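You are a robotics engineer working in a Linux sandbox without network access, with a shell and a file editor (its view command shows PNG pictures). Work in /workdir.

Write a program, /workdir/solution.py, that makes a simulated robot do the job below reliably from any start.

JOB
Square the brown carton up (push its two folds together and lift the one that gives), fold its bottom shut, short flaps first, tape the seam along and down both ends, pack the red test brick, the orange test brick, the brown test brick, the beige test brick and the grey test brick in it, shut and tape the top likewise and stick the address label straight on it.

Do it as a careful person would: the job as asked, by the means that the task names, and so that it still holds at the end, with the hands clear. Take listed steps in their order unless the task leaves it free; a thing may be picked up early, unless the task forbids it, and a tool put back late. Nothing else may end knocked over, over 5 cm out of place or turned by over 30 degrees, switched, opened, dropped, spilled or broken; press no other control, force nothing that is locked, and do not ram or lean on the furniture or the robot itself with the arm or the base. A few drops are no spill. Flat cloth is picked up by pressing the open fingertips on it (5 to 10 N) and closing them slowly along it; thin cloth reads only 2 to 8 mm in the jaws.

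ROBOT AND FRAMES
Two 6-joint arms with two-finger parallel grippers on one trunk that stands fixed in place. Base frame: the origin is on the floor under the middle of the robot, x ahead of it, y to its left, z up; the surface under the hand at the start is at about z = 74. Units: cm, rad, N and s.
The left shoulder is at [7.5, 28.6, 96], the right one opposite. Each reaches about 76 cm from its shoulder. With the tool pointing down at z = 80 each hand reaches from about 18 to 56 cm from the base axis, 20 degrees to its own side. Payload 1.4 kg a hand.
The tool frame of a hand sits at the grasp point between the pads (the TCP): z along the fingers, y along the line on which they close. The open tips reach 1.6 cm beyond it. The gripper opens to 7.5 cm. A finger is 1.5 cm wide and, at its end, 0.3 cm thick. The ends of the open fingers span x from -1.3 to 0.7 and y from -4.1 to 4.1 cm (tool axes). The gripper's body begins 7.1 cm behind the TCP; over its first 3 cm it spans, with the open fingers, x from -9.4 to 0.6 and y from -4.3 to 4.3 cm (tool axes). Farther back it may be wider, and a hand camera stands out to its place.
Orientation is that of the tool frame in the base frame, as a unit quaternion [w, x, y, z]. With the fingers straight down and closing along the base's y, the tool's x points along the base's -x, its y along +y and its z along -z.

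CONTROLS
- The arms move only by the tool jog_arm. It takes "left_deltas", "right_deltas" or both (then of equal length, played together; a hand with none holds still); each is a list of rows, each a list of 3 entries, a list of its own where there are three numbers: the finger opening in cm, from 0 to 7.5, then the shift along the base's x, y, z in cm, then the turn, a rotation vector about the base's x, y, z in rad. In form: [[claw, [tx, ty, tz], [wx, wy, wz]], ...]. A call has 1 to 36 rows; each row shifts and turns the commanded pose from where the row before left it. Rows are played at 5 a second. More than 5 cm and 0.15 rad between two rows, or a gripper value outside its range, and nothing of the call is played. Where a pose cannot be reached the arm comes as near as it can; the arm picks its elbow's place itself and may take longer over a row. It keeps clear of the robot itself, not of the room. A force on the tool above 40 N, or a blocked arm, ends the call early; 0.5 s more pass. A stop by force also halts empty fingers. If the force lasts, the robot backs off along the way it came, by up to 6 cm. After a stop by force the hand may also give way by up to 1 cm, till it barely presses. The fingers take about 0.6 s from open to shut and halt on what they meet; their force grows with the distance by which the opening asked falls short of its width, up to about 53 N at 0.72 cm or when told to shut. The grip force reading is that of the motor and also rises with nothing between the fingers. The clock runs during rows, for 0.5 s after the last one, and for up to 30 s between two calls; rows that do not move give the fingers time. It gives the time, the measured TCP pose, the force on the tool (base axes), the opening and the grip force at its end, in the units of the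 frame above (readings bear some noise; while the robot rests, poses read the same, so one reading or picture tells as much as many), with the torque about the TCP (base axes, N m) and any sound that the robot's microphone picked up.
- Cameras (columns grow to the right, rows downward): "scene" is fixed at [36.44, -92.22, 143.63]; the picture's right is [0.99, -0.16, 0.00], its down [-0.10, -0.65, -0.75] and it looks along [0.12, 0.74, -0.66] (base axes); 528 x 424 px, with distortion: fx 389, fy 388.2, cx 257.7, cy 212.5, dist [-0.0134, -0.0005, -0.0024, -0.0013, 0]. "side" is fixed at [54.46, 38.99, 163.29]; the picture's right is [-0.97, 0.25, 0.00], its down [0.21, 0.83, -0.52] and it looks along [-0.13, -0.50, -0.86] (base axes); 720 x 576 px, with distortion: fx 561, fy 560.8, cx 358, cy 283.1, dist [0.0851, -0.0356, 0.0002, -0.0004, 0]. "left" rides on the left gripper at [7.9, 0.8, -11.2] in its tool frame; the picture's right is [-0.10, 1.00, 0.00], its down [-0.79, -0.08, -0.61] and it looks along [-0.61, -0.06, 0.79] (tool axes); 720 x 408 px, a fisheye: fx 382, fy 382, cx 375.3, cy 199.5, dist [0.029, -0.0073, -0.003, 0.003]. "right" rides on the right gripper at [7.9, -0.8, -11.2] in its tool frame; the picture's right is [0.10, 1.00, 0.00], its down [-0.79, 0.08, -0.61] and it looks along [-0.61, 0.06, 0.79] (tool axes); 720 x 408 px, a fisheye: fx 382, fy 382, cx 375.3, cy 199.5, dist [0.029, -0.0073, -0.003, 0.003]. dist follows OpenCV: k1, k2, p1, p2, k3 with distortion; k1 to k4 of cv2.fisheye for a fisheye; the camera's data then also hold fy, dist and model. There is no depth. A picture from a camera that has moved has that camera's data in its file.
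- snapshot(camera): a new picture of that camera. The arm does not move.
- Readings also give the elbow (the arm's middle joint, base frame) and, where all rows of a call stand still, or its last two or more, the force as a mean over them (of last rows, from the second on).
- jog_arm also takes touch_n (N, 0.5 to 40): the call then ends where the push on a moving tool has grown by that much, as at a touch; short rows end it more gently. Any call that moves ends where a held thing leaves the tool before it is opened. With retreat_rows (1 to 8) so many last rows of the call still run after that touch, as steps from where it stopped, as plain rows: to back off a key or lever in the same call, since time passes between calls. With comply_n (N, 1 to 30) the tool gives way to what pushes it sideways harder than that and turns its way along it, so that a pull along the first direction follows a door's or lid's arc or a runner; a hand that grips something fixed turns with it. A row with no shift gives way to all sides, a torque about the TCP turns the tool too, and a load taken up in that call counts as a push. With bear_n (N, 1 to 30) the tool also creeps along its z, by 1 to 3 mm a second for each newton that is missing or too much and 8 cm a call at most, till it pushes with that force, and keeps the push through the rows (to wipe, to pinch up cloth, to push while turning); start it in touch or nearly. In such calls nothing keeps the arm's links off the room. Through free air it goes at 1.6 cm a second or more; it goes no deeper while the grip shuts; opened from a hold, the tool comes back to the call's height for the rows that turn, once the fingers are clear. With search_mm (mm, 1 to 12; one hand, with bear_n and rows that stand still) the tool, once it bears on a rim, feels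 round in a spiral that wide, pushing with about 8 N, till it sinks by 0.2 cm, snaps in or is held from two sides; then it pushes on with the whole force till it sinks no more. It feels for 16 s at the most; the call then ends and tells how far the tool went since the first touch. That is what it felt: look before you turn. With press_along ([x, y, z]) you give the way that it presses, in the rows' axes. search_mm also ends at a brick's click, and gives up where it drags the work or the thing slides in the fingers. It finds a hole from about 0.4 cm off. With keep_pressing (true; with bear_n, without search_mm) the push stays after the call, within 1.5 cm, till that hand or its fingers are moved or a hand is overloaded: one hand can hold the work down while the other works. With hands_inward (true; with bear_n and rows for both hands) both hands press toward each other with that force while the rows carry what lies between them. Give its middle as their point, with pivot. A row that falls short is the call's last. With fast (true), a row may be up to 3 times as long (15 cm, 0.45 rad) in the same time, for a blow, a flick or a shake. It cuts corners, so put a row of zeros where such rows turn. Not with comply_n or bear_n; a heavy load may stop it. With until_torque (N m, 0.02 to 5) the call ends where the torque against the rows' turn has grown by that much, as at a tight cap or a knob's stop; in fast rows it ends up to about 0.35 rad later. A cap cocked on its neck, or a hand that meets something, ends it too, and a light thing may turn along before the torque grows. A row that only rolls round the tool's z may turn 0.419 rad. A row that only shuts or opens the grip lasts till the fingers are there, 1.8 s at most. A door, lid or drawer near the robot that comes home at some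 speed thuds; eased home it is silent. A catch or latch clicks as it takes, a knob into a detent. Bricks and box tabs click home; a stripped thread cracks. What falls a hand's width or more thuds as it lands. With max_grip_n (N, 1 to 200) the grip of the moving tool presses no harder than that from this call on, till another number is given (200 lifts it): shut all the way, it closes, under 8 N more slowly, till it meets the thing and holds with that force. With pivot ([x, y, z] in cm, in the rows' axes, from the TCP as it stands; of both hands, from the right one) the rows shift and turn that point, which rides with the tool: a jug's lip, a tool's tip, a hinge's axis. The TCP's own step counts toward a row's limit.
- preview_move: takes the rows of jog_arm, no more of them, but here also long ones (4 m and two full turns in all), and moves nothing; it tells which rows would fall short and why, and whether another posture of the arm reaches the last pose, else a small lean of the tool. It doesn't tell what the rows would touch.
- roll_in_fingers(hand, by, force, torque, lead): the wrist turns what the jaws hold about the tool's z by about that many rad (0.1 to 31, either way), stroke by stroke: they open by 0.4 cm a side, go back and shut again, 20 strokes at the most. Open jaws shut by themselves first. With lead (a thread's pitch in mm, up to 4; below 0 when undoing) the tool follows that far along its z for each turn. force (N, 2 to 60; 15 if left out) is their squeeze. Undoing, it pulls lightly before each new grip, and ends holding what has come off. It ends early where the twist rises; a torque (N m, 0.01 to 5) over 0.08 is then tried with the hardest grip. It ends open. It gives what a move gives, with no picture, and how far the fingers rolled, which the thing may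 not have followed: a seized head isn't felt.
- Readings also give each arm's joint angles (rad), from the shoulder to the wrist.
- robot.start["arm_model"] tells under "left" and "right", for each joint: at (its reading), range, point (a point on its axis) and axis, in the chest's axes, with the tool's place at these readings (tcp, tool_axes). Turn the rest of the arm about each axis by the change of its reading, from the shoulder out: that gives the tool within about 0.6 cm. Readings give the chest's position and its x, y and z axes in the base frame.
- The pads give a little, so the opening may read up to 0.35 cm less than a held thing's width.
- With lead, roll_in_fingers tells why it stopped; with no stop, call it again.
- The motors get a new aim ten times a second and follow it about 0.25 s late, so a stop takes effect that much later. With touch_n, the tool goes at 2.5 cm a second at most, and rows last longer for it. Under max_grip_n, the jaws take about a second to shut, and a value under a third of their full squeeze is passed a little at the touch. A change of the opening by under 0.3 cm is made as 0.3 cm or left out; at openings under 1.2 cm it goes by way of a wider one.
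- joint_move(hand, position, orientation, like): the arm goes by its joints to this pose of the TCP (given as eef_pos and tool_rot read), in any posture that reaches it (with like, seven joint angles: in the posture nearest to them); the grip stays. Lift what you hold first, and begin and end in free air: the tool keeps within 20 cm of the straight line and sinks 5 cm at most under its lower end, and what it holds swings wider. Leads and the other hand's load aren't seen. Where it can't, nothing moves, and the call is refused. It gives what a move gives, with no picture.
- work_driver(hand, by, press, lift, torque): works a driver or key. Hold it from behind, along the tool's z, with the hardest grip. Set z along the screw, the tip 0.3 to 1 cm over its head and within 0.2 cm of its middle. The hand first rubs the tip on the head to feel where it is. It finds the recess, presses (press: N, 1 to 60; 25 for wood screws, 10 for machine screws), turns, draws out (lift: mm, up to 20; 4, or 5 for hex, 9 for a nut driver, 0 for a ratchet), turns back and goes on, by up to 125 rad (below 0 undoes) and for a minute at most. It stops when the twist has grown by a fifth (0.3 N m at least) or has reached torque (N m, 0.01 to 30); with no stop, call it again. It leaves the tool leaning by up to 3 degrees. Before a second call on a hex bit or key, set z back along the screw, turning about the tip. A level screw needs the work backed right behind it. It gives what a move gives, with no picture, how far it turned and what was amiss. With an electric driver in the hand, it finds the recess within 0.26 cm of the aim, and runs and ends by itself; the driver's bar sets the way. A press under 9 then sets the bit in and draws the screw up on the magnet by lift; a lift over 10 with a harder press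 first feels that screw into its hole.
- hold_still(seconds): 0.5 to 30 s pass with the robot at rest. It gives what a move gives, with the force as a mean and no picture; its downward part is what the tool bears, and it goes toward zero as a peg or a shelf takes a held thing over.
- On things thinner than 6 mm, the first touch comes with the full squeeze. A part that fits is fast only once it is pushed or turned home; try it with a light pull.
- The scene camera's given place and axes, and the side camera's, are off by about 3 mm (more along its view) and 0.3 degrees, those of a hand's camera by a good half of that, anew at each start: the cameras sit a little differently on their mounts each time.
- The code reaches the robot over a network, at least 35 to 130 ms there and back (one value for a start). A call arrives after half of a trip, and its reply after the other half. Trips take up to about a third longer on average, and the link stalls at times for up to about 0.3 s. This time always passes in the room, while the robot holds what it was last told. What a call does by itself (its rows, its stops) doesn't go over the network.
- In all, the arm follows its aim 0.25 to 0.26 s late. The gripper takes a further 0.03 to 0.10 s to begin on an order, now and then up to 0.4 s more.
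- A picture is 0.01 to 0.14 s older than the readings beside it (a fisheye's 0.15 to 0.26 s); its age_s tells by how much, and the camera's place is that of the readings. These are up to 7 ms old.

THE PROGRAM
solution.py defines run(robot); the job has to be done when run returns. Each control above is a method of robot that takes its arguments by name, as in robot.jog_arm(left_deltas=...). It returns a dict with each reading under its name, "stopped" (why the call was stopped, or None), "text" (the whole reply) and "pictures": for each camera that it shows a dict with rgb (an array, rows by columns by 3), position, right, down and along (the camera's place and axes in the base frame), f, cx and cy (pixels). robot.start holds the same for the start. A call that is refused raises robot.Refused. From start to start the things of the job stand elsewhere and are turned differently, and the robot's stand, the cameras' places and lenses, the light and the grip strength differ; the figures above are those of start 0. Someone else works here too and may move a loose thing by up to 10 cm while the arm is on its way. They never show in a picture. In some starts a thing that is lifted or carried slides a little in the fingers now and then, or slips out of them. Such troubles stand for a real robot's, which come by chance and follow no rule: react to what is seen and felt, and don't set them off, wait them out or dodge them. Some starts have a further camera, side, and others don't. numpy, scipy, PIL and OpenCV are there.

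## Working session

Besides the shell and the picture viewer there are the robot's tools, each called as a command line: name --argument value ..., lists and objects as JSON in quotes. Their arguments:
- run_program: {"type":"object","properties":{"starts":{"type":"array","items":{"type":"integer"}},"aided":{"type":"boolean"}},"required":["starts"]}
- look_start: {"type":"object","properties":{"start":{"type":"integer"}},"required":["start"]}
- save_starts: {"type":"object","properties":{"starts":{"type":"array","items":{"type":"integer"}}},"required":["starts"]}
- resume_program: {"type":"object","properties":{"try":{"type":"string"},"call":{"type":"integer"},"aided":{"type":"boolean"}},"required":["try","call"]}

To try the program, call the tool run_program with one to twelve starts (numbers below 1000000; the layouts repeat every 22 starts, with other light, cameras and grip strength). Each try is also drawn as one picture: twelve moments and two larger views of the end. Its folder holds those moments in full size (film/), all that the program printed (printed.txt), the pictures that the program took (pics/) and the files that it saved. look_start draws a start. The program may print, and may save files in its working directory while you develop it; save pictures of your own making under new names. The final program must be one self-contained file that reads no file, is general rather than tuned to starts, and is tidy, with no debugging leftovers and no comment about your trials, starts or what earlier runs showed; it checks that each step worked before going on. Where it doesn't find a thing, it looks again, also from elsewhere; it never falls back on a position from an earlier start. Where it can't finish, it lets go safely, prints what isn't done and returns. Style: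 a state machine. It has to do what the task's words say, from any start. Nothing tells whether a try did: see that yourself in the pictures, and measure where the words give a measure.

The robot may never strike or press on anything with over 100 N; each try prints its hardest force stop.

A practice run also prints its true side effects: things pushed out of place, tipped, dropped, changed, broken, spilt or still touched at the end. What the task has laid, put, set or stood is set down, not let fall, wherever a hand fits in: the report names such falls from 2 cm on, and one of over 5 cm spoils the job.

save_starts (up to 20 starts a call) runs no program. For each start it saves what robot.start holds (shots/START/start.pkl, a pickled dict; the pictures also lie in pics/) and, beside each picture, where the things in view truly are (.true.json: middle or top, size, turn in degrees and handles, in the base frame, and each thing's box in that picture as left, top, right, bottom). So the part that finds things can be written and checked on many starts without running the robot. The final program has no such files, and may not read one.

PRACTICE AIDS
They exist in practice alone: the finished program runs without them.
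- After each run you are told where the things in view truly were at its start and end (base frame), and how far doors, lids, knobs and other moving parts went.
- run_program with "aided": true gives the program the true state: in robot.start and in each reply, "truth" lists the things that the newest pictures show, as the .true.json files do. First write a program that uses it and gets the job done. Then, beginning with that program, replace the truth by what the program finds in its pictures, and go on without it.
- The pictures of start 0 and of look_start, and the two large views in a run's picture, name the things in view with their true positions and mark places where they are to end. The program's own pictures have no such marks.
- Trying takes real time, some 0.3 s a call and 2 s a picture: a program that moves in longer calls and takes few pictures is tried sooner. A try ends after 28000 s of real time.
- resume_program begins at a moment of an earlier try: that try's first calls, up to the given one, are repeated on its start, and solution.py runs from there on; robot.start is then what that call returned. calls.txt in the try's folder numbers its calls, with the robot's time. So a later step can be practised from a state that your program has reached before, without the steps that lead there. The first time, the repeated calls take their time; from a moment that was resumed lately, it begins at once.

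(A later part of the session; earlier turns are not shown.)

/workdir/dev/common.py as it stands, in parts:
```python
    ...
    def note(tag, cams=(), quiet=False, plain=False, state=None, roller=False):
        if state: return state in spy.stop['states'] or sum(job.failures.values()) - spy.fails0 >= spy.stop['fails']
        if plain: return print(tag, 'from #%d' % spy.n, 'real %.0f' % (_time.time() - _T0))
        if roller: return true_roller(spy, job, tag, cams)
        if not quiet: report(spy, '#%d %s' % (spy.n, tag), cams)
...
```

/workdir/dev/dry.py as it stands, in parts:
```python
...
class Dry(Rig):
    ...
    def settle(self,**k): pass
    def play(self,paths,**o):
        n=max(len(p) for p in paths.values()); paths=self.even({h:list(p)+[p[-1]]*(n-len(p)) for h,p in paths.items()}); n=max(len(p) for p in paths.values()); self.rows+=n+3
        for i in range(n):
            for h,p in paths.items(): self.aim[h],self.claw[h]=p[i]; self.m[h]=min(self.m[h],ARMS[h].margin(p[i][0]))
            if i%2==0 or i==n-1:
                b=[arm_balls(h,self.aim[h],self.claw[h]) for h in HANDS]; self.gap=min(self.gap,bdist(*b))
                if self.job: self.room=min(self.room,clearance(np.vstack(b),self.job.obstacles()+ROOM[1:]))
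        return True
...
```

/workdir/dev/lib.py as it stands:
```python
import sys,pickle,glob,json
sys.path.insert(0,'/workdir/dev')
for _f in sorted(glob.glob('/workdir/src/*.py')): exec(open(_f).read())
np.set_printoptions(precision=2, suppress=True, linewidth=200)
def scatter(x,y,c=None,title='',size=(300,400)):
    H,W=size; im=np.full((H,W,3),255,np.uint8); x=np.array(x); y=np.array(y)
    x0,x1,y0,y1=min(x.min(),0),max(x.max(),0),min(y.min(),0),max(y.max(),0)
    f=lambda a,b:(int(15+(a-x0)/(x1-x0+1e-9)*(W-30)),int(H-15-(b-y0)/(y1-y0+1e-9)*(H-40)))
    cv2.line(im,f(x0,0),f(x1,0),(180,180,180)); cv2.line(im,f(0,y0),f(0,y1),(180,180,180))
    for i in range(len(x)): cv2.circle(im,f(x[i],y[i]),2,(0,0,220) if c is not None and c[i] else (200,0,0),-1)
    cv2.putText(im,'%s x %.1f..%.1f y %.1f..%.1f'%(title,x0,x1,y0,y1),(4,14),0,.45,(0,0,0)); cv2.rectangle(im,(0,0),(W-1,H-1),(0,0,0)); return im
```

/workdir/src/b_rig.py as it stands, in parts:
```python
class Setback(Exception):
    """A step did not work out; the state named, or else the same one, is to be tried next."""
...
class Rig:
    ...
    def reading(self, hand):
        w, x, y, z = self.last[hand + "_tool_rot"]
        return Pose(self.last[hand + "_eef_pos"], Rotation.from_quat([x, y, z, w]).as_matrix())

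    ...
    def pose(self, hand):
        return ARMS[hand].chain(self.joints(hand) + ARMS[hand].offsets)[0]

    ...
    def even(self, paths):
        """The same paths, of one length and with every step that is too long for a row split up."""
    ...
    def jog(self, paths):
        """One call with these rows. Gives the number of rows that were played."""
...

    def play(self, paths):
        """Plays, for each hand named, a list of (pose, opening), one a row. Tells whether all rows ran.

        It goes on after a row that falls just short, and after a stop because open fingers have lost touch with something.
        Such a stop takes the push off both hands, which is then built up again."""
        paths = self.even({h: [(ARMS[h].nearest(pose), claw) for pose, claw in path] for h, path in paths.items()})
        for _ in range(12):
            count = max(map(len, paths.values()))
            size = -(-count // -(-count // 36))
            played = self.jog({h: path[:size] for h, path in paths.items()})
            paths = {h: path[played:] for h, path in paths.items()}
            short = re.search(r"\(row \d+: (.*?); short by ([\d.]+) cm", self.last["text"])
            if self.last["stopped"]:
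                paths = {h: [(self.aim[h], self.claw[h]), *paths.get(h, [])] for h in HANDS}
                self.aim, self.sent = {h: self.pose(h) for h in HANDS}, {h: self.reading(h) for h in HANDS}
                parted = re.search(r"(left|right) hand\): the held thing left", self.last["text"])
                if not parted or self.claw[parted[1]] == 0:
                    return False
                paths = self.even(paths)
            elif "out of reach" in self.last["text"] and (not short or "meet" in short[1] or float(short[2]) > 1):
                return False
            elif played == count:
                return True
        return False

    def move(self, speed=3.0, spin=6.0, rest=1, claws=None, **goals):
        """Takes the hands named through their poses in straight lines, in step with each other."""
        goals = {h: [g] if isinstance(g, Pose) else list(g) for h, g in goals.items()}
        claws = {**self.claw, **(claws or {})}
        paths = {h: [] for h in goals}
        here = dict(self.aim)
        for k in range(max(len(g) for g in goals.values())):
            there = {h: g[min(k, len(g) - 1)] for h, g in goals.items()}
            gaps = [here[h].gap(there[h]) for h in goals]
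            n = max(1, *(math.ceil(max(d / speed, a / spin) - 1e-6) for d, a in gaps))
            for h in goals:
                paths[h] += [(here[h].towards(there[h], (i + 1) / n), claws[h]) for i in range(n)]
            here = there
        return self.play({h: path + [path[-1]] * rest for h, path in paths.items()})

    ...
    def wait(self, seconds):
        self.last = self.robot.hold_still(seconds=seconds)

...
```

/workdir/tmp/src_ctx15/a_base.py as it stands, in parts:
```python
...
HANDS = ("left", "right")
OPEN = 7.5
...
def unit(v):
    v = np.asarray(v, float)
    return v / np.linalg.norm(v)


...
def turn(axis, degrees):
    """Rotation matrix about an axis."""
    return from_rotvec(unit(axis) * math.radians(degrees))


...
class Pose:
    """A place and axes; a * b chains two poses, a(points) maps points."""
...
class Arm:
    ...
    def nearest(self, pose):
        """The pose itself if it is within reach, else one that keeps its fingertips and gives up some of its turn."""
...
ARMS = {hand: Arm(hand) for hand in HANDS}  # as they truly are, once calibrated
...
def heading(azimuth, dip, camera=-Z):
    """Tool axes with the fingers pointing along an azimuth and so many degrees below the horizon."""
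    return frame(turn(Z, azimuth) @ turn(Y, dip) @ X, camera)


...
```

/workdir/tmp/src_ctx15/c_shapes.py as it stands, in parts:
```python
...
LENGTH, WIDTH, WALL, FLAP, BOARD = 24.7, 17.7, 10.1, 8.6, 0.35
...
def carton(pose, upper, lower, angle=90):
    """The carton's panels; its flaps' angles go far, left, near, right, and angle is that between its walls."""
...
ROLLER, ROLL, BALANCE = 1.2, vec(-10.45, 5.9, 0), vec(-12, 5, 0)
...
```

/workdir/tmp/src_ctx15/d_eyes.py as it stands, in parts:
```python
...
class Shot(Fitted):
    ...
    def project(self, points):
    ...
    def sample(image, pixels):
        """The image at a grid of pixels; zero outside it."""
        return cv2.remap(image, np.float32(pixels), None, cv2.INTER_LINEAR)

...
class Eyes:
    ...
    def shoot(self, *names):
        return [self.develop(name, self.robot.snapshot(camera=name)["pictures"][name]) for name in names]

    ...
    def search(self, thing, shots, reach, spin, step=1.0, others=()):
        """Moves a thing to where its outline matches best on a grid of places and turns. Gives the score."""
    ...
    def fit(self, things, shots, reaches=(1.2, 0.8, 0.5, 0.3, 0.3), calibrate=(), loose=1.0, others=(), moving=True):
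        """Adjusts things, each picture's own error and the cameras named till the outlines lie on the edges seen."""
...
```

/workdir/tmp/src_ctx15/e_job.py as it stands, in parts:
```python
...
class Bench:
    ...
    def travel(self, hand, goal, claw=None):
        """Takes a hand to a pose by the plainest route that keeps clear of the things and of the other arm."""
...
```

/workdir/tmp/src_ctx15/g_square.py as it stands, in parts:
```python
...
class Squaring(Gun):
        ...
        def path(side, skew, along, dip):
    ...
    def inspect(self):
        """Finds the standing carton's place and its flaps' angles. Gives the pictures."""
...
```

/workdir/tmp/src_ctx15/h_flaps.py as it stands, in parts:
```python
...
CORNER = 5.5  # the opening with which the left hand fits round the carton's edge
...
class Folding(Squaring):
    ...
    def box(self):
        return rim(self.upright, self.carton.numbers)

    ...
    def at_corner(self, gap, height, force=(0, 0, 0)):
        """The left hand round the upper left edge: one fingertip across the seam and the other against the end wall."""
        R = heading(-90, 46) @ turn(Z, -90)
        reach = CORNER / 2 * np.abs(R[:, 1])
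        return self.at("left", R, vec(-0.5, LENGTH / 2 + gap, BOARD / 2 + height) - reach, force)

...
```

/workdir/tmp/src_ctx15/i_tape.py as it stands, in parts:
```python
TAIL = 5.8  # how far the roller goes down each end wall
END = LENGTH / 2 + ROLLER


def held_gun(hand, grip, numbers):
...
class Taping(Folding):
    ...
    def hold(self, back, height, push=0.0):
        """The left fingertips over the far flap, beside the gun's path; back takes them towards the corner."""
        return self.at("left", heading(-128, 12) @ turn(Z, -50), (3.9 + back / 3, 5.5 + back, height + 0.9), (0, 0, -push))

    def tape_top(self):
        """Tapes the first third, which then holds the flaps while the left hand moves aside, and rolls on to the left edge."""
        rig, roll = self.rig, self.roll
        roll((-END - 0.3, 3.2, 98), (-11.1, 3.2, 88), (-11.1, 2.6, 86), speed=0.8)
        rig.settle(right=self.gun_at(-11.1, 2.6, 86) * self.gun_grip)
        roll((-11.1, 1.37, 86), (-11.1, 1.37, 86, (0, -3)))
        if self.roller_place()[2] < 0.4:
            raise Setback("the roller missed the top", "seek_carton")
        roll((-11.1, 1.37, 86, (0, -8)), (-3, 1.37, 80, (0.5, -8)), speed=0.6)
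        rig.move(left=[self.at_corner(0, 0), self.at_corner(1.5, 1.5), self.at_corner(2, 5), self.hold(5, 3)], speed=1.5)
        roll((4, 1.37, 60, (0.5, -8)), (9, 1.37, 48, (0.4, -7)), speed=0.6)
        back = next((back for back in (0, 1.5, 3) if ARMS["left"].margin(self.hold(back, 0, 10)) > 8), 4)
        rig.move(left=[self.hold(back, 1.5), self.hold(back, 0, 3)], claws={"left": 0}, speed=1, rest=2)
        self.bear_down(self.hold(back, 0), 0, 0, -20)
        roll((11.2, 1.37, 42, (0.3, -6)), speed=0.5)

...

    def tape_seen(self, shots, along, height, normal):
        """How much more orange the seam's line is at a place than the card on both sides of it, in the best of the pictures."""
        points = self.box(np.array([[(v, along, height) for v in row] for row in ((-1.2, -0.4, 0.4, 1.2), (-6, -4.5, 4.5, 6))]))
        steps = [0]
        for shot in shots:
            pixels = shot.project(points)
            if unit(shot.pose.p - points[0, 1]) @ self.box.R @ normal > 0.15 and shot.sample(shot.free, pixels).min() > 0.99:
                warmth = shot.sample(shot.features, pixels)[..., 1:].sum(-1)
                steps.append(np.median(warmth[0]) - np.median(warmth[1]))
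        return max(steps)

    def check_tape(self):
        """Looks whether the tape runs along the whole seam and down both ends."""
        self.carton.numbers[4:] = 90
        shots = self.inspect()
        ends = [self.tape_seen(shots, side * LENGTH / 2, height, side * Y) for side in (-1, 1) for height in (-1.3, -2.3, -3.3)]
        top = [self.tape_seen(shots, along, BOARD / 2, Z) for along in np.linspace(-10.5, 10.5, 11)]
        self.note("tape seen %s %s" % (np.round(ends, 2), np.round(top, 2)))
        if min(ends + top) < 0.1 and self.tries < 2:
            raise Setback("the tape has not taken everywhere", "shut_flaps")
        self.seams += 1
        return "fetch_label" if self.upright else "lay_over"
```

```bash
cd /workdir; python3 - <<'E'
p='src/b_rig.py'; s=open(p).read()
a=s.index('    def play(self, paths):'); b=s.index('    def move(self, speed')
new='''    def play(self, paths):
        """Plays, for each hand named, a list of (pose, opening), one a row. Tells whether all rows ran.

        It goes on after a row that falls just short, and after a stop because open fingers have lost touch with something.
        Any stop takes the push off both hands; that of a hand which was not at fault is built up again."""
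        paths, ran = self.even({h: [(ARMS[h].nearest(pose), claw) for pose, claw in path] for h, path in paths.items()}), True
        for _ in range(12):
            count = max(map(len, paths.values()))
            played = self.jog({h: path[:math.ceil(count / math.ceil(count / 36))] for h, path in paths.items()})
            text, paths = self.last["text"], {h: path[played:] for h, path in paths.items()}
            short = re.search(r"\\(row \\d+: (.*?); short by ([\\d.]+) cm", text)
            if self.last["stopped"]:
                parted = any(f"({h} hand): the held thing left" in text and self.claw[h] > 0 for h in HANDS)
                going = [h for h in HANDS if parted or (ran and h not in paths and f"({h} hand)" not in text)]
                paths, ran = {h: [(self.aim[h], self.claw[h]), *paths.get(h, [])] for h in going}, ran and parted
                self.aim, self.sent = {h: self.pose(h) for h in HANDS}, {h: self.reading(h) for h in HANDS}
                if not paths:
                    return False
                paths = self.even(paths)
            elif "out of reach" in text and (not short or "meet" in short[1] or float(short[2]) > 1):
                return False
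            elif played == count:
                return ran
        return False

'''
s=s[:a]+new+s[b:]
open(p,'w').write(s)

p='src/i_tape.py'; s=open(p).read()
s=s.replace("rig.move(left=[self.at_corner(0, 0), self.at_corner(1.5, 1.5), self.at_corner(2, 5), self.hold(5, 3)], speed=1.5)",
"rig.move(left=[self.at_corner(0, 0), self.at_corner(1.5, 1.5), self.at_corner(2, 5), self.hold(5, 3)], claws={\"left\": CORNER + 0.8}, speed=1.5)")
a=s.index('    def tape_seen(')
s=s[:a]+'''    def tape_seen(self, shots, along, height, normal):
        """How much more orange the seam's line is at a place than the card on both sides of it, in the best picture of it."""
        points = self.box(np.array([[(v, along, height) for v in row] for row in ((-1.2, -0.4, 0.4, 1.2), (-6, -4.5, 4.5, 6))]))
        steps = []
        for shot in shots:
            pixels = shot.project(points)
            if unit(shot.pose.p - points[0, 1]) @ self.box.R @ normal > 0.2 and shot.sample(shot.free, pixels).min() > 0.99:
                warmth = shot.sample(shot.features, pixels)[..., 1:].sum(-1)
                steps.append(np.median(warmth[0]) - np.median(warmth[1]))
        return max(steps, default=np.inf)

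    def check_tape(self):
        """Looks whether the tape runs along the whole seam and down both ends."""
        self.carton.numbers[4:] = 90
        self.travel("right", VIEW_END, OPEN)
        self.rig.wait(0.5)
        shots = self.eyes.shoot("right")
        shots += self.inspect()
        self.eyes.fit([self.carton], shots)
        ends = [self.tape_seen(shots, side * LENGTH / 2, height, side * Y) for side in (-1, 1) for height in (-1.3, -2.3, -3.3)]
        top = [self.tape_seen(shots, along, BOARD / 2, Z) for along in np.linspace(-10.5, 10.5, 11)]
        self.note("tape seen %s %s" % (np.round(ends, 2), np.round(top, 2)))
        if min(ends + top) < 0.2 and self.tries < 2:
            raise Setback("the tape has not taken everywhere", "shut_flaps")
        self.seams += 1
        return "fetch_label" if self.upright else "lay_over"
'''
s=s.replace("END = LENGTH / 2 + ROLLER\n","END = LENGTH / 2 + ROLLER\nVIEW_END = Pose((46, -64, 99), heading(20, 35) @ turn(Z, -20))  # from here the right hand's camera sees the right end wall\n")
open(p,'w').write(s)
E
cat tmp/full.py; cat src/j_pack.py
```

```text
def experiment(spy, rig):
    job = make_job(spy, rig); spy.stop.update(states=(), fails=6)
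    state = job.work(); print('== END', state, '#%d' % spy.n)
    if state == 'done': job.leave()
    job.report(state)


def lying_shape(numbers):
    """The carton on its side, with its bottom taped and its open top towards the robot."""
    return carton(on_table(numbers) * LYING, SPREAD, SHUT, numbers[3])


def brick_at(numbers):
    return on_table(numbers, BRICK[2] / 2)


def brick_grip(side, lean, offset, skew=0.0, tilt=0.0):
    """The tool in a brick's frame: the camera towards one end (side), the fingers leaning that way and set off along it.

    skew and tilt turn the jaws out of line with the brick, which comes into line as they close."""
    return level((0, 0, 0), 90 - 90 * side) * tip(turn(Z, skew) @ turn(X, tilt) @ turn(Y, -lean) @ frame(-Z, X), (offset, 0, -0.3))


def held_brick(colour, pose, numbers):
    return brick(pose * nudge(numbers), colour)


HOVER = 6.5
WATCH = Pose((32, 44, 104), heading(-35, 30))  # where the left hand waits while the right one packs
# The bricks lie in one layer, in two rows. A row has its place along the seam and the lean and offset of the grip that
# fits in there. Each of its slots has a place across the seam, the place that the brick is pushed to, and the hand's tilt.
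ROWS = ((-6.0, (-18, 2.0), ((5.1, 5.1, 22), (-0.4, 1.2, 4), (-4.3, -4.3, -9))),
        (4.2, (4, -2.4), ((4.0, 4.0, 22), (-2.4, -2.4, 0))))


class Packing(Taping):
    """Turning the carton upright and putting the bricks in it."""

    def lay_over(self):
        """The fingertips squeeze the end walls near an upper corner; lifted there, the carton swings on to its side."""
        rig, y = self.rig, self.work_place[1]
        self.check_place()
        self.squeeze_ends(lambda *push: at_end_walls(self.box * Pose((-6.5, 0, -5)), (-115, 20), (20, 22), *push))
        lifted = (at_end_walls(level((38.5, y - 2, TABLE + 15), 8), (-100, 18), (35, 26)),
                  at_end_walls(level((40, y - 2, TABLE + 22), 6), (-90, 18), (34, 35)))
        rig.move(**in_step(*lifted), speed=1, spin=3, rest=2)
        self.note("lifted", ["scene"])
        end = partial(at_end_walls, level((46, y - 1, TABLE + WIDTH - 2.4), 6), (-90, 18), (40, 28))
        rig.move(**in_step(at_end_walls(level((43.5, y - 1.5, TABLE + 21.5), 6), (-90, 18), (34, 35)), end()), speed=0.7, spin=3, rest=2)
        self.note("lowered", ["scene"])
        rig.move(**in_step(end(0), end(0, 3)), speed=1, spin=3, rest=2)
        self.carton = Thing(lying_shape, (46, y - 1, 6, 90), (1,))
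        self.travel("left", VIEW_CARTON["left"], OPEN)
        if not self.look(self.carton, "left", "scene", count=60):
            raise Setback("the carton does not lie on its side", "seek_carton")

    def stand_upright(self):
        self.tip_up(WALL / 2 + BOARD, 5)
        self.carton, self.upright = standing(True, self.work_place, SPREAD), True
        self.inspect()

    def comfort(self, hand, pose, blocks):
        """1 where a hand has reach and room to spare for a brick, and below 0 where it has not enough."""
        margin = ARMS[hand].margin(pose, pose.shifted(HOVER * Z))
        if margin < 4:
            return margin / 8 - 1
        balls = arm_balls(hand, pose, 6.5)
        return min(margin / 8, ease(hand, pose) / 8, clearance(balls, blocks) / 1.2, clearance(balls[balls[:, 3] > 0.7], ROOM) / 1.2, 1)

    def choose(self, place, blocks, ways):
        """Of the ways to take a brick (cost, hand, grip's numbers, ...), the best one and its merit."""
        best = (-np.inf, None)
        for cost, hand, grip, *rest in sorted(ways, key=lambda way: way[0]):
            if 1 - cost <= best[0]:
                break
            merit = self.comfort(hand, brick_at(place) * brick_grip(*grip), blocks) - cost
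            best = max(best, (merit, (hand, grip, *rest)), key=lambda way: way[0])
        return best

    def packing_grips(self):
        """The ways in which the right hand can take a brick so that it goes into a row that is not yet full."""
        return [(abs(skew) / 60 + abs(more) / 30, "right", (side, lean + more, offset, skew), row)
                for row, (_, (lean, offset), slots) in enumerate(ROWS) if list(self.packed.values()).count(row) < len(slots)
                for side in (1, -1) for skew in (0, 12, -12) for more in (0, 6, -6)]

    def pick_brick(self, colour, hand, grip):
        rig, thing = self.rig, self.bricks[colour]
        claw = min(OPEN, 6.5 + np.abs(grip[3:]).sum() / 20)
        before = brick_at(thing.numbers)
        self.travel(hand, (before * brick_grip(*grip)).shifted(HOVER * Z), claw)
        rig.settle(**{hand: (before * brick_grip(*grip)).shifted(HOVER * Z)})
        rest = [other for other in self.bricks.values() if other is not thing]
        found = self.look(thing, hand, wide=18, others=self.carton.parts() + [part for other in rest for part in other.parts()])
        if not found or any(np.linalg.norm(other.numbers[:2] - thing.numbers[:2]) < 3.5 for other in rest):
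            raise Setback(f"the {colour} brick was not where it had been", "seek_bricks")
        if np.greater(before.gap(brick_at(thing.numbers)), (2, 12)).any():
            raise Setback(f"the {colour} brick has been moved")
        pose = brick_at(thing.numbers) * brick_grip(*grip)
        rig.move(**{hand: [pose.shifted(3.5 * Z), pose]}, speed=1.2, rest=2)
        rig.grip(hand, 0)
        self.loads[hand], self.brick_grip = brick(brick_grip(*grip[:3]).inv(), colour), grip[:3]
        if rig.width(hand) > 2.8:
            rig.move(**{hand: pose.shifted(4.5 * Z)}, speed=1.5)
        self.note("picked %s w%.2f" % (colour, rig.width(hand)))
        self.check_brick(hand)

    def check_brick(self, hand):
        if not 2.8 < self.rig.width(hand) < 5.2 or "left the tool" in self.rig.last["text"]:
            self.rig.grip(hand, 6.5)
            self.loads[hand] = []
            raise Setback("the brick is not in the hand", "seek_bricks")

    def pass_brick(self, colour, blocks):
        """Picks a brick up, to be set down where the right hand can take it for packing."""
        thing = self.bricks[colour]
        ways = [(abs(lean) / 150 + abs(offset) / 20 + abs(skew) / 60 + abs(tilt) / 45 + self.tries % 3 * (side == 1) / 10, hand, (side, lean, offset, skew, tilt))
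                for hand in HANDS for side in (1, -1) for lean in (0, 15, -15, 30, -30, -45) for offset in (0, 2.2, -2.2)
                for skew in (0, 14, -14, 28, -28) for tilt in (0, 8, -8, 16, -16, 24, -24)]
        merit, (hand, grip) = self.choose(thing.numbers, blocks, ways)
        best = (-np.inf, None)
        for x, y in sorted(itertools.product(range(35, 54, 3), range(-9, 16, 3)), key=lambda p: math.hypot(p[0] - 40, p[1] - 1)):
            for yaw in sorted(range(0, 360, 20), key=lambda a: abs(wrap(a - thing.numbers[2]))):
                points = body_points(brick_shape(colour, (x, y, yaw))[:1])
                worth = min(points[:, 0].min() - 32.5, self.comfort(hand, brick_at((x, y, yaw)) * brick_grip(*grip[:3]), blocks))
                if worth > best[0]:
                    worth = min(worth, clearance(points, blocks) / 2.5, self.choose((x, y, yaw), blocks, self.packing_grips())[0])
                    best = max(best, (worth, vec(x, y, yaw)), key=lambda spot: spot[0])
            if best[0] > 0.9:
                break
        self.note("pass %s %s %s %.2f to %s %.2f" % (colour, hand, grip, merit, best[1], best[0]))
        self.pick_brick(colour, hand, grip)
        self.errand = colour, hand, best[1]

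    def set_brick(self):
        """Sets the brick that is being passed down on the table."""
        rig, (colour, hand, place) = self.rig, self.errand
        pose = brick_at(place) * brick_grip(*self.brick_grip)
        self.check_brick(hand)
        self.travel(hand, pose.shifted(4.5 * Z))
        self.check_brick(hand)
        rig.settle(**{hand: pose.shifted(4.5 * Z)})
        rig.move(**{hand: pose.shifted(1.2 * Z)}, speed=1.2, rest=0)
        rig.move(**{hand: pose.shifted(-0.3 * Z)}, speed=0.4, rest=2)
        rig.grip(hand, 6.5)
        self.loads[hand], self.bricks[colour].numbers = [], place.copy()
        self.visits[colour] += 1
        rig.move(**{hand: pose.shifted(HOVER * Z)}, speed=2)

    def put_brick(self):
        """Lowers the brick in the right hand between the open flaps and sets it on the carton's floor."""
        rig, (colour, row) = self.rig, self.errand
        along, (lean, offset), slots = ROWS[row]
        across, pushed, tilt = slots[list(self.packed.values()).count(row)]
        grip = brick_grip(1, lean, offset)

        def lying(across, along, height, tilt):
            edge = BRICK[1] / 2 * abs(math.sin(math.radians(tilt)))
            return self.box * Pose((across, along, BOARD - WALL + BRICK[2] / 2 + height + 0.85 * edge), turn(Y, -tilt) @ turn(Z, 90))

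        def way_in():
            return [lying(1, along / 3, 20.5, 22) * grip, lying(across / 3, along * 0.6, 12, 6 + tilt / 3) * grip,
                    lying(across * 0.8, along * 0.9, 7, tilt) * grip, lying(across, along, 4, tilt) * grip]

        for _ in range(3):
            before = self.box
            self.check_brick("right")
            self.travel("right", way_in()[0])
            self.check_brick("right")
            rig.settle(right=way_in()[0])
            held = Thing(partial(held_brick, colour, rig.pose("right") * grip.inv()), np.zeros(6), (1, 0.2, 0.7, 3, 8, 3))
            shots = self.eyes.shoot("right", "scene")
            self.eyes.fit([held], shots[:1], (1.5, 1.0, 0.6, 0.3))
            if self.eyes.refind(self.carton, shots, 60, held.parts(), unfold=False) and np.less(before.gap(self.box), (2, 7)).all():
                break
        else:
            raise Setback("the carton was not where it had been", "seek_carton")
        self.note("held %s %d/%d" % (held.numbers, held.matched, held.seen))
        along -= np.clip(held.numbers[0], -1.2, 1.2) / 2 if held.sure(20) else 0
        rig.move(right=way_in()[1:], speed=2, spin=4, rest=0)
        self.check_brick("right")
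        rig.move(right=[lying(across, along, 1, tilt) * grip], speed=1, rest=0)
        rig.move(right=[lying(place, along, 0, tilt) * grip for place in (across, pushed)], speed=0.4, rest=2)
        self.note("down %s" % (self.box.inv() * rig.pose("right") * grip.inv()).p.round(1), ["right"])
        rig.grip("right", 5.3)
        self.loads["right"], self.packed[colour] = [], row
        del self.bricks[colour]
        rig.move(right=rig.aim["right"] * Pose(-3 * Z), speed=1, rest=0)
        rig.move(right=way_in()[-2::-1], speed=2.5)

    def pack(self):
        """Picks up the next brick, for the carton or for a place from which it can be packed."""
        colour = next((colour for colour in BRICK_COLOURS if colour not in self.packed), None)
        if colour is None:
            return "short_flaps"
        self.check_place()
        blocks = self.obstacles(colour) + blocks_of(self.carton.parts())
        merit, (_, grip, row) = self.choose(self.bricks[colour].numbers, blocks, self.packing_grips())
        if merit < 0.55 - 0.25 * self.visits[colour]:
            self.travel("right", VIEW_CARTON["right"], OPEN)
            self.pass_brick(colour, blocks)
            return "set_brick"
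        self.note("pack %s %s row %d %.2f" % (colour, grip, row, merit))
        self.travel("left", WATCH, OPEN)
        self.pick_brick(colour, "right", grip)
        self.errand = colour, row
        return "put_brick"
```

```bash
cd /workdir; sed -i 's/def play(self,paths,\*\*o)/def play(self,paths)/' dev/dry.py; dev/x < tmp/full.py; python3 -c "import ast;ast.parse(open('solution.py').read())"
```

```text
built e72
```

run_program --starts '[225,231,234,238]' --aided true

```text
start 225: the program ran to its end; ended at 1178 s after 499 calls; force stops 0; side effects: none; picture: runs/074_start225/film.png
truly, at the start (base frame, cm): brown carton middle [52.0, -26.5, 74.2], turned -90.0 degrees; test brick middle [41.5, 0.0, 75.6], turned 161.0 degrees; brown carton inside top [47.5, -26.5, 82.8], turned -90.0 degrees; test brick middle [62.4, 11.6, 75.6], turned 161.0 degrees; test brick middle [46.0, -10.4, 75.6], turned 5.0 degrees; test brick middle [50.2, 13.1, 75.6], turned 167.0 degrees; test brick middle [55.0, -6.0, 75.6], turned -97.0 degrees; address label middle [63.5, -2.0, 81.5], turned -90.0 degrees; brown carton left bottom flap middle [43.0, -23.0, 74.9], turned to 0.0 degrees (shut 90.0, open 0.0); brown carton front bottom flap middle [42.6, -26.5, 74.2], turned to 0.0 degrees (shut 90.0, open 0.0); brown carton left wall middle [52.0, -23.0, 74.9], turned to 2.0 degrees (shut 90.0, open 0.0); brown carton back bottom flap middle [42.6, -43.5, 75.2], turned to 0.0 degrees (shut 90.0, open 0.0); brown carton left top flap middle [61.0, -23.0, 74.9], turned to 0.0 degrees (shut 90.0, open 0.0); brown carton back wall middle [52.0, -43.5, 75.2], turned to 178.0 degrees (shut 90.0, open 0.0); brown carton front top flap middle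 [61.4, -26.5, 74.2], turned to 0.0 degrees (shut 90.0, open 0.0); brown carton back top flap middle [61.4, -43.5, 75.2], turned to 0.0 degrees (shut 90.0, open 0.0)
truly, at the end (base frame, cm): brown carton middle [54.1, -27.5, 79.2], turned -63.0 degrees; test brick middle [54.3, -33.6, 76.3], turned 114.0 degrees; brown carton inside top [46.4, -31.5, 74.8], turned -63.0 degrees; test brick middle [50.0, -36.5, 76.4], turned 118.0 degrees; test brick middle [50.7, -7.4, 77.8], turned 22.0 degrees; test brick middle [50.2, 13.1, 75.6], turned 167.0 degrees; test brick middle [55.1, -6.0, 75.6], turned -97.0 degrees; address label middle [63.5, -2.0, 81.5], turned -90.0 degrees; brown carton left top flap middle [41.0, -20.9, 88.3], turned to 0.0 degrees (shut 90.0, open 0.0); brown carton left wall middle [41.0, -20.9, 79.3], turned to 87.7 degrees (shut 90.0, open 0.0); brown carton front top flap middle [54.1, -27.5, 88.6], turned to 0.6 degrees (shut 90.0, open 0.0); brown carton left bottom flap middle [43.1, -24.7, 74.6], turned to 89.8 degrees (shut 90.0, open 0.0); label feeder middle [66.1, -2.0, 77.7], turned -90.0 degrees; brown carton front bottom flap middle [50.2, -29.5, 74.2], turned to 90.1 degrees (shut 90.0, open 0.0); brown carton back top flap middle [39.0, -35.9, 88.7], turned to 0.5 degrees (shut 90.0, open 0.0); brown carton back bottom flap middle [42.8, -34.0, 74.2], turned to 89.7 degrees (shut 90.0, open 0.0)
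truly, parts that move: brown carton left bottom flap turns from 90 (shut) to 0 (open) degrees: 0 at the start, 0 to 149.8 on the way, 89.8 at the end; brown carton front bottom flap turns from 90 (shut) to 0 (open) degrees: 0 at the start, -1.5 to 90.4 on the way, 90.1 at the end; brown carton left wall turns from 90 (shut) to 0 (open) degrees: 2 at the start, 2 to 135 on the way, 87.7 at the end; brown carton back bottom flap turns from 90 (shut) to 0 (open) degrees: 0 at the start, -18.7 to 90.3 on the way, 89.7 at the end; brown carton left top flap turns from 90 (shut) to 0 (open) degrees: 0 at the start, 0 to 0 on the way, 0 at the end; brown carton back wall turns from 90 (shut) to 0 (open) degrees: 178 at the start, 45 to 178 on the way, 92.3 at the end; brown carton front top flap turns from 90 (shut) to 0 (open) degrees: 0 at the start, -10.2 to 5.8 on the way, 0.6 at the end; brown carton back top flap turns from 90 (shut) to 0 (open) degrees: 0 at the start, -0.2 to 1.6 on the way, 0.5 at the end

start 231: the program ran to its end; ended at 1342 s after 553 calls; force stops 0; side effects: none; picture: runs/074_start231/film.png
truly, at the start (base frame, cm): brown carton middle [47.4, -17.1, 74.2], turned -80.0 degrees; test brick middle [46.4, 7.7, 75.6], turned 102.0 degrees; brown carton inside top [43.0, -17.9, 82.8], turned -80.0 degrees; test brick middle [45.8, 18.8, 75.6], turned 178.0 degrees; test brick middle [55.9, 9.1, 75.6], turned 150.0 degrees; test brick middle [49.6, 29.9, 75.6], turned 28.0 degrees; test brick middle [68.9, 20.2, 75.6], turned 49.0 degrees; address label middle [70.9, 5.6, 81.5], turned -115.0 degrees; brown carton left bottom flap middle [37.9, -15.2, 74.9], turned to 0.0 degrees (shut 90.0, open 0.0); brown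 carton front bottom flap middle [38.1, -18.7, 74.2], turned to 0.0 degrees (shut 90.0, open 0.0); brown carton left wall middle [46.8, -13.7, 74.9], turned to 2.0 degrees (shut 90.0, open 0.0); brown carton left top flap middle [55.7, -12.2, 74.9], turned to 0.0 degrees (shut 90.0, open 0.0); brown carton front top flap middle [56.6, -15.6, 74.2], turned to 0.0 degrees (shut 90.0, open 0.0); brown carton back bottom flap middle [41.0, -35.4, 75.2], turned to 0.0 degrees (shut 90.0, open 0.0); brown carton back wall middle [50.2, -33.9, 75.2], turned to 178.0 degrees (shut 90.0, open 0.0); brown carton right bottom flap middle [41.9, -38.8, 74.5], turned to -0.0 degrees (shut 90.0, open 0.0)
truly, at the end (base frame, cm): brown carton middle [50.6, -24.7, 79.2], turned -57.0 degrees; test brick middle [45.3, -24.1, 76.3], turned 121.0 degrees; brown carton inside top [43.3, -29.4, 74.8], turned -57.0 degrees; test brick middle [45.8, 18.8, 75.6], turned 178.0 degrees; test brick middle [55.9, 9.1, 75.6], turned 150.0 degrees; test brick middle [49.6, 29.9, 75.6], turned 28.0 degrees; test brick middle [68.9, 20.2, 75.6], turned 49.0 degrees; address label middle [70.9, 5.6, 81.5], turned -115.0 degrees; brown carton front top flap middle [50.6, -24.7, 88.6], turned to 0.5 degrees (shut 90.0, open 0.0); brown carton back top flap middle [36.4, -34.5, 88.6], turned to 1.0 degrees (shut 90.0, open 0.0); brown carton right top flap middle [50.1, -39.9, 88.2], turned to -0.0 degrees (shut 90.0, open 0.0); brown carton left top flap middle [36.9, -19.4, 88.2], turned to -0.4 degrees (shut 90.0, open 0.0); brown carton back wall middle [36.4, -34.6, 79.2], turned to 92.3 degrees (shut 90.0, open 0.0); brown carton right wall middle [50.1, -39.9, 79.2], turned to 87.7 degrees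 (shut 90.0, open 0.0); brown carton left wall middle [36.9, -19.4, 79.2], turned to 87.7 degrees (shut 90.0, open 0.0); brown carton front bottom flap middle [47.0, -27.0, 74.2], turned to 90.2 degrees (shut 90.0, open 0.0)
truly, parts that move: brown carton left bottom flap turns from 90 (shut) to 0 (open) degrees: 0 at the start, 0 to 156.3 on the way, 89.9 at the end; brown carton front bottom flap turns from 90 (shut) to 0 (open) degrees: 0 at the start, -3.6 to 90.4 on the way, 90.2 at the end; brown carton left wall turns from 90 (shut) to 0 (open) degrees: 2 at the start, 2 to 95.8 on the way, 87.7 at the end; brown carton left top flap turns from 90 (shut) to 0 (open) degrees: 0 at the start, -0.7 to 2.9 on the way, -0.4 at the end; brown carton front top flap turns from 90 (shut) to 0 (open) degrees: 0 at the start, -17.1 to 6.7 on the way, 0.5 at the end; brown carton back bottom flap turns from 90 (shut) to 0 (open) degrees: 0 at the start, -9.8 to 90.3 on the way, 90.1 at the end; brown carton back wall turns from 90 (shut) to 0 (open) degrees: 178 at the start, 45 to 178 on the way, 92.3 at the end; brown carton right bottom flap turns from 90 (shut) to 0 (open) degrees: -0 at the start, -1.6 to 147.6 on the way, 89.9 at the end

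start 234: the program ran to its end; ended at 1081 s after 466 calls; force stops 1, the hardest at 40 N; side effects: none; picture: runs/074_start234/film.png
truly, at the start (base frame, cm): brown carton middle [48.3, -12.7, 74.2], turned -76.0 degrees; test brick middle [46.6, 38.7, 75.6], turned 72.0 degrees; brown carton inside top [44.0, -13.7, 82.8], turned -76.0 degrees; test brick middle [42.3, 5.3, 75.6], turned -6.0 degrees; test brick middle [68.2, 26.3, 75.6], turned 84.0 degrees; test brick middle [45.5, 22.9, 75.6], turned 82.0 degrees; test brick middle [53.4, 10.3, 75.6], turned -85.0 degrees; address label middle [66.5, 10.8, 81.5], turned -120.0 degrees; brown carton left bottom flap middle [38.7, -11.4, 74.9], turned to 0.0 degrees (shut 90.0, open 0.0); brown carton front bottom flap middle [39.2, -14.9, 74.2], turned to 0.0 degrees (shut 90.0, open 0.0); brown carton left wall middle [47.5, -9.3, 74.9], turned to 2.0 degrees (shut 90.0, open 0.0); brown carton back bottom flap middle [43.1, -31.4, 75.2], turned to 0.0 degrees (shut 90.0, open 0.0); brown carton left top flap middle [56.2, -7.2, 74.9], turned to 0.0 degrees (shut 90.0, open 0.0); brown carton front top flap middle [57.4, -10.5, 74.2], turned to 0.0 degrees (shut 90.0, open 0.0); brown carton back wall middle [52.3, -29.2, 75.2], turned to 178.0 degrees (shut 90.0, open 0.0)
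truly, at the end (base frame, cm): brown carton middle [55.1, -19.3, 79.2], turned -61.0 degrees; test brick middle [55.7, -26.0, 76.3], turned -64.0 degrees; brown carton inside top [47.5, -23.5, 74.8], turned -61.0 degrees; test brick middle [51.2, -28.7, 76.3], turned -61.0 degrees; test brick middle [75.1, 23.1, 75.6], turned 58.0 degrees; test brick middle [45.5, 22.9, 75.6], turned 82.0 degrees; test brick middle [53.4, 10.3, 75.6], turned -85.0 degrees; address label middle [66.5, 10.8, 81.5], turned -120.0 degrees; label feeder middle [68.7, 9.5, 77.7], turned -120.0 degrees; brown carton back top flap middle [40.4, -28.1, 88.6], turned to 3.3 degrees (shut 90.0, open 0.0); brown carton right top flap middle [53.5, -34.4, 88.2], turned to -0.0 degrees (shut 90.0, open 0.0); red tape gun middle [39.1, -66.6, 76.9], turned 22.0 degrees; brown carton back wall middle [40.2, -28.2, 79.2], turned to 92.2 degrees (shut 90.0, open 0.0); brown carton right wall middle [53.5, -34.4, 79.2], turned to 87.8 degrees (shut 90.0, open 0.0); brown carton back bottom flap middle [44.0, -26.2, 74.2], turned to 90.1 degrees (shut 90.0, open 0.0); brown carton right bottom flap middle [51.3, -30.7, 74.6], turned to 89.9 degrees (shut 90.0, open 0.0)
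truly, parts that move: brown carton left bottom flap turns from 90 (shut) to 0 (open) degrees: 0 at the start, 0 to 150.7 on the way, 89.9 at the end; brown carton front bottom flap turns from 90 (shut) to 0 (open) degrees: 0 at the start, -3.4 to 90.4 on the way, 90.2 at the end; brown carton left wall turns from 90 (shut) to 0 (open) degrees: 2 at the start, 2 to 103.6 on the way, 87.8 at the end; brown carton back bottom flap turns from 90 (shut) to 0 (open) degrees: 0 at the start, -12.1 to 90.4 on the way, 90.1 at the end; brown carton left top flap turns from 90 (shut) to 0 (open) degrees: 0 at the start, 0 to 1 on the way, 0.8 at the end; brown carton front top flap turns from 90 (shut) to 0 (open) degrees: 0 at the start, -14.6 to 4.5 on the way, -0.4 at the end; brown carton back wall turns from 90 (shut) to 0 (open) degrees: 178 at the start, 45 to 178 on the way, 92.2 at the end; brown carton right bottom flap turns from 90 (shut) to 0 (open) degrees: -0 at the start, -1.3 to 154.6 on the way, 89.9 at the end

start 238: the program ran to its end; ended at 1314 s after 520 calls; force stops 0; side effects: carton back bottom is still touched; carton gun is still touched; picture: runs/074_start238/film.png
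truly, at the start (base frame, cm): brown carton middle [46.7, -13.8, 74.2], turned -94.0 degrees; test brick middle [46.8, 5.0, 75.6], turned -30.0 degrees; brown carton inside top [42.3, -13.4, 82.8], turned -94.0 degrees; test brick middle [45.5, 15.4, 75.6], turned 154.0 degrees; test brick middle [62.2, 5.4, 75.6], turned 173.0 degrees; test brick middle [40.9, 26.4, 75.6], turned -47.0 degrees; test brick middle [57.5, 31.9, 75.6], turned 131.0 degrees; address label middle [63.1, 16.6, 81.5], turned -98.0 degrees; brown carton left bottom flap middle [38.0, -9.6, 74.9], turned to 0.0 degrees (shut 90.0, open 0.0); brown carton front bottom flap middle [37.4, -13.1, 74.2], turned to 0.0 degrees (shut 90.0, open 0.0); brown carton left wall middle [47.0, -10.3, 74.9], turned to 2.0 degrees (shut 90.0, open 0.0); brown carton back bottom flap middle [36.1, -30.0, 75.2], turned to 0.0 degrees (shut 90.0, open 0.0); brown carton right bottom flap middle [36.2, -33.5, 74.5], turned to -0.0 degrees (shut 90.0, open 0.0); brown carton back wall middle [45.5, -30.7, 75.2], turned to 178.0 degrees (shut 90.0, open 0.0); brown carton left top flap middle [56.0, -10.9, 74.9], turned to 0.0 degrees (shut 90.0, open 0.0); brown carton front top flap middle [56.1, -14.5, 74.2], turned to 0.0 degrees (shut 90.0, open 0.0)
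truly, at the end (base frame, cm): brown carton middle [36.1, -28.3, 87.7], turned -69.0 degrees; test brick middle [46.8, 5.0, 75.6], turned -30.0 degrees; brown carton inside top [44.2, -25.1, 92.1], turned -69.0 degrees; test brick middle [45.5, 15.4, 75.6], turned 154.0 degrees; test brick middle [62.2, 5.4, 75.6], turned 173.0 degrees; test brick middle [40.9, 26.4, 75.6], turned -47.0 degrees; test brick middle [57.5, 31.9, 75.6], turned 131.0 degrees; address label middle [63.1, 16.6, 81.5], turned -98.0 degrees; brown carton left bottom flap middle [41.3, -18.1, 92.3], turned to 90.5 degrees (shut 90.0, open 0.0); brown carton back bottom flap middle [48.5, -24.1, 92.7], turned to 90.3 degrees (shut 90.0, open 0.0); red tape gun middle [36.4, -7.1, 110.3], turned -72.0 degrees; brown carton left wall middle [39.9, -14.0, 87.6], turned to 87.7 degrees (shut 90.0, open 0.0); brown carton back wall middle [52.5, -22.5, 87.6], turned to 92.3 degrees (shut 90.0, open 0.0); brown carton front bottom flap middle [40.2, -26.7, 92.7], turned to 90.3 degrees (shut 90.0, open 0.0); brown carton right bottom flap middle [47.4, -32.7, 92.2], turned to 92.2 degrees (shut 90.0, open 0.0); brown carton left top flap middle [39.9, -14.1, 78.6], turned to -0.0 degrees (shut 90.0, open 0.0)
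truly, parts that move: brown carton left bottom flap turns from 90 (shut) to 0 (open) degrees: 0 at the start, 0 to 149.2 on the way, 90.5 at the end; brown carton front bottom flap turns from 90 (shut) to 0 (open) degrees: 0 at the start, -1.5 to 90.3 on the way, 90.3 at the end; brown carton left wall turns from 90 (shut) to 0 (open) degrees: 2 at the start, 2 to 103.1 on the way, 87.7 at the end; brown carton back bottom flap turns from 90 (shut) to 0 (open) degrees: 0 at the start, -8.4 to 90.3 on the way, 90.3 at the end; brown carton right bottom flap turns from 90 (shut) to 0 (open) degrees: -0 at the start, -0 to 153.8 on the way, 92.2 at the end; brown carton back wall turns from 90 (shut) to 0 (open) degrees: 178 at the start, 45 to 178 on the way, 92.3 at the end; brown carton left top flap turns from 90 (shut) to 0 (open) degrees: 0 at the start, 0 to 0 on the way, -0 at the end; brown carton front top flap turns from 90 (shut) to 0 (open) degrees: 0 at the start, -0.2 to 2.3 on the way, 0.4 at the end
```

```bash
cd /workdir; for s in 225 231 234 238; do echo "--- $s"; grep -v "^#\|^   " runs/074_start$s/log.txt | sed -E 's/ from #([0-9]+) real [0-9]+/#\1/; s/^== //' | cut -c1-110 | tr '\n' ';' | cut -c1-2600; echo; done
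```

```text
--- 225
survey t0#0;clear_gun t25#20;slide_carton t70#31;slide_carton: the carton did not slide to its place;slide_carton t88#39;open_carton t100#46;square t137#60;stand_up t171#75;stage_gun t207#91;crease_flaps t228#101;short_flaps t259#117;long_flaps t323#139;shut_flaps t358#156;tape t391#173;stow_gun t526#220;check_tape t544#227;check_tape: the tape has not taken everywhere;shut_flaps t565#237;tape t603#256;stow_gun t722#300;check_tape t741#307;check_tape: the tape has not taken everywhere;shut_flaps t762#317;tape t798#335;tape: the right arm did not get through;tape t824#344;stow_gun t926#380;check_tape t946#388;lay_over t967#398;lay_over: the carton has strayed from the work place;shift_carton t967#398;lay_over t1002#412;stand_upright t1028#426;pack t1060#441;put_brick t1078#448;pack t1096#459;set_brick t1113#465;pack t1124#472;put_brick t1142#479;pack t1161#490;put_brick t1174#497;put_brick: the right arm did not get through;END put_brick #499;Gave up at put_brick. Not done: packing the brown brick, packing the beige brick, packing the grey brick, shut;

--- 231
survey t0#0;clear_gun t27#20;slide_carton t76#34;open_carton t76#34;square t114#49;stand_up t151#66;stage_gun t188#83;crease_flaps t188#83;short_flaps t220#98;long_flaps t287#121;shut_flaps t324#139;tape t362#156;tape: the taping was stopped;seek_carton t447#186;tape t480#201;shut_flaps t480#201;tape t519#219;tape: the taping was stopped;seek_carton t619#256;tape t655#271;shut_flaps t655#271;tape t694#289;tape: the taping was stopped;seek_carton t784#322;tape t820#338;shut_flaps t820#338;shut_flaps: the carton has strayed from the work place;shift_carton t837#344;shut_flaps t874#357;tape t913#375;tape: the taping was stopped;seek_carton t1011#411;tape t1047#427;shut_flaps t1047#427;tape t1086#445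;stow_gun t1193#481;check_tape t1213#489;lay_over t1233#499;stand_upright t1262#513;pack t1298#530;put_brick t1322#539;pack t1342#553;pack: the carton has strayed from the work place;END shift_carton #553;Gave up at shift_carton. Not done: packing the orange brick, packing the brown brick, packing the beige brick,;

--- 234
survey t0#0;clear_gun t27#20;slide_carton t72#31;open_carton t90#40;square t126#55;stand_up t163#72;stage_gun t199#89;crease_flaps t199#89;short_flaps t231#104;long_flaps t301#132;long_flaps: the carton has strayed from the work place;shift_carton t309#138;long_flaps t338#152;shut_flaps t374#169;tape t410#186;tape: the taping was stopped;seek_carton t497#217;tape t538#234;shut_flaps t538#234;shut_flaps: the carton has strayed from the work place;shift_carton t557#241;shut_flaps t597#255;tape t634#272;stow_gun t751#312;check_tape t774#320;lay_over t795#330;stand_upright t825#344;pack t859#360;set_brick t878#367;pack t890#374;put_brick t913#382;pack t932#393;put_brick t946#401;pack t964#412;pack: the brick is not in the hand;seek_bricks t987#423;pack t1012#435;pack: the brick is not in the hand;seek_bricks t1032#444;pack t1055#456;pack: the brick is not in the hand;END seek_bricks #466;Gave up at seek_bricks. Not done: packing the brown brick, packing the beige brick, packing the grey brick, sh;

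--- 238
survey t0#0;clear_gun t28#20;slide_carton t77#32;open_carton t93#40;square t130#56;stand_up t166#72;stage_gun t206#89;crease_flaps t206#89;short_flaps t239#105;long_flaps t306#127;shut_flaps t343#144;tape t381#163;tape: the taping was stopped;seek_carton t469#193;tape t518#211;shut_flaps t518#211;tape t558#231;tape: the taping was stopped;seek_carton t653#264;tape t690#279;shut_flaps t690#279;tape t731#297;tape: the taping was stopped;seek_carton t812#326;tape t852#342;shut_flaps t852#342;tape t894#361;tape: the taping was stopped;seek_carton t977#391;tape t1024#408;shut_flaps t1024#408;tape t1064#427;tape: the taping was stopped;seek_carton t1147#457;tape t1187#472;shut_flaps t1187#472;tape t1228#491;tape: the taping was stopped;END seek_carton #520;Gave up at seek_carton. Not done: shutting and taping the bottom, packing the red brick, packing the orange br;
```

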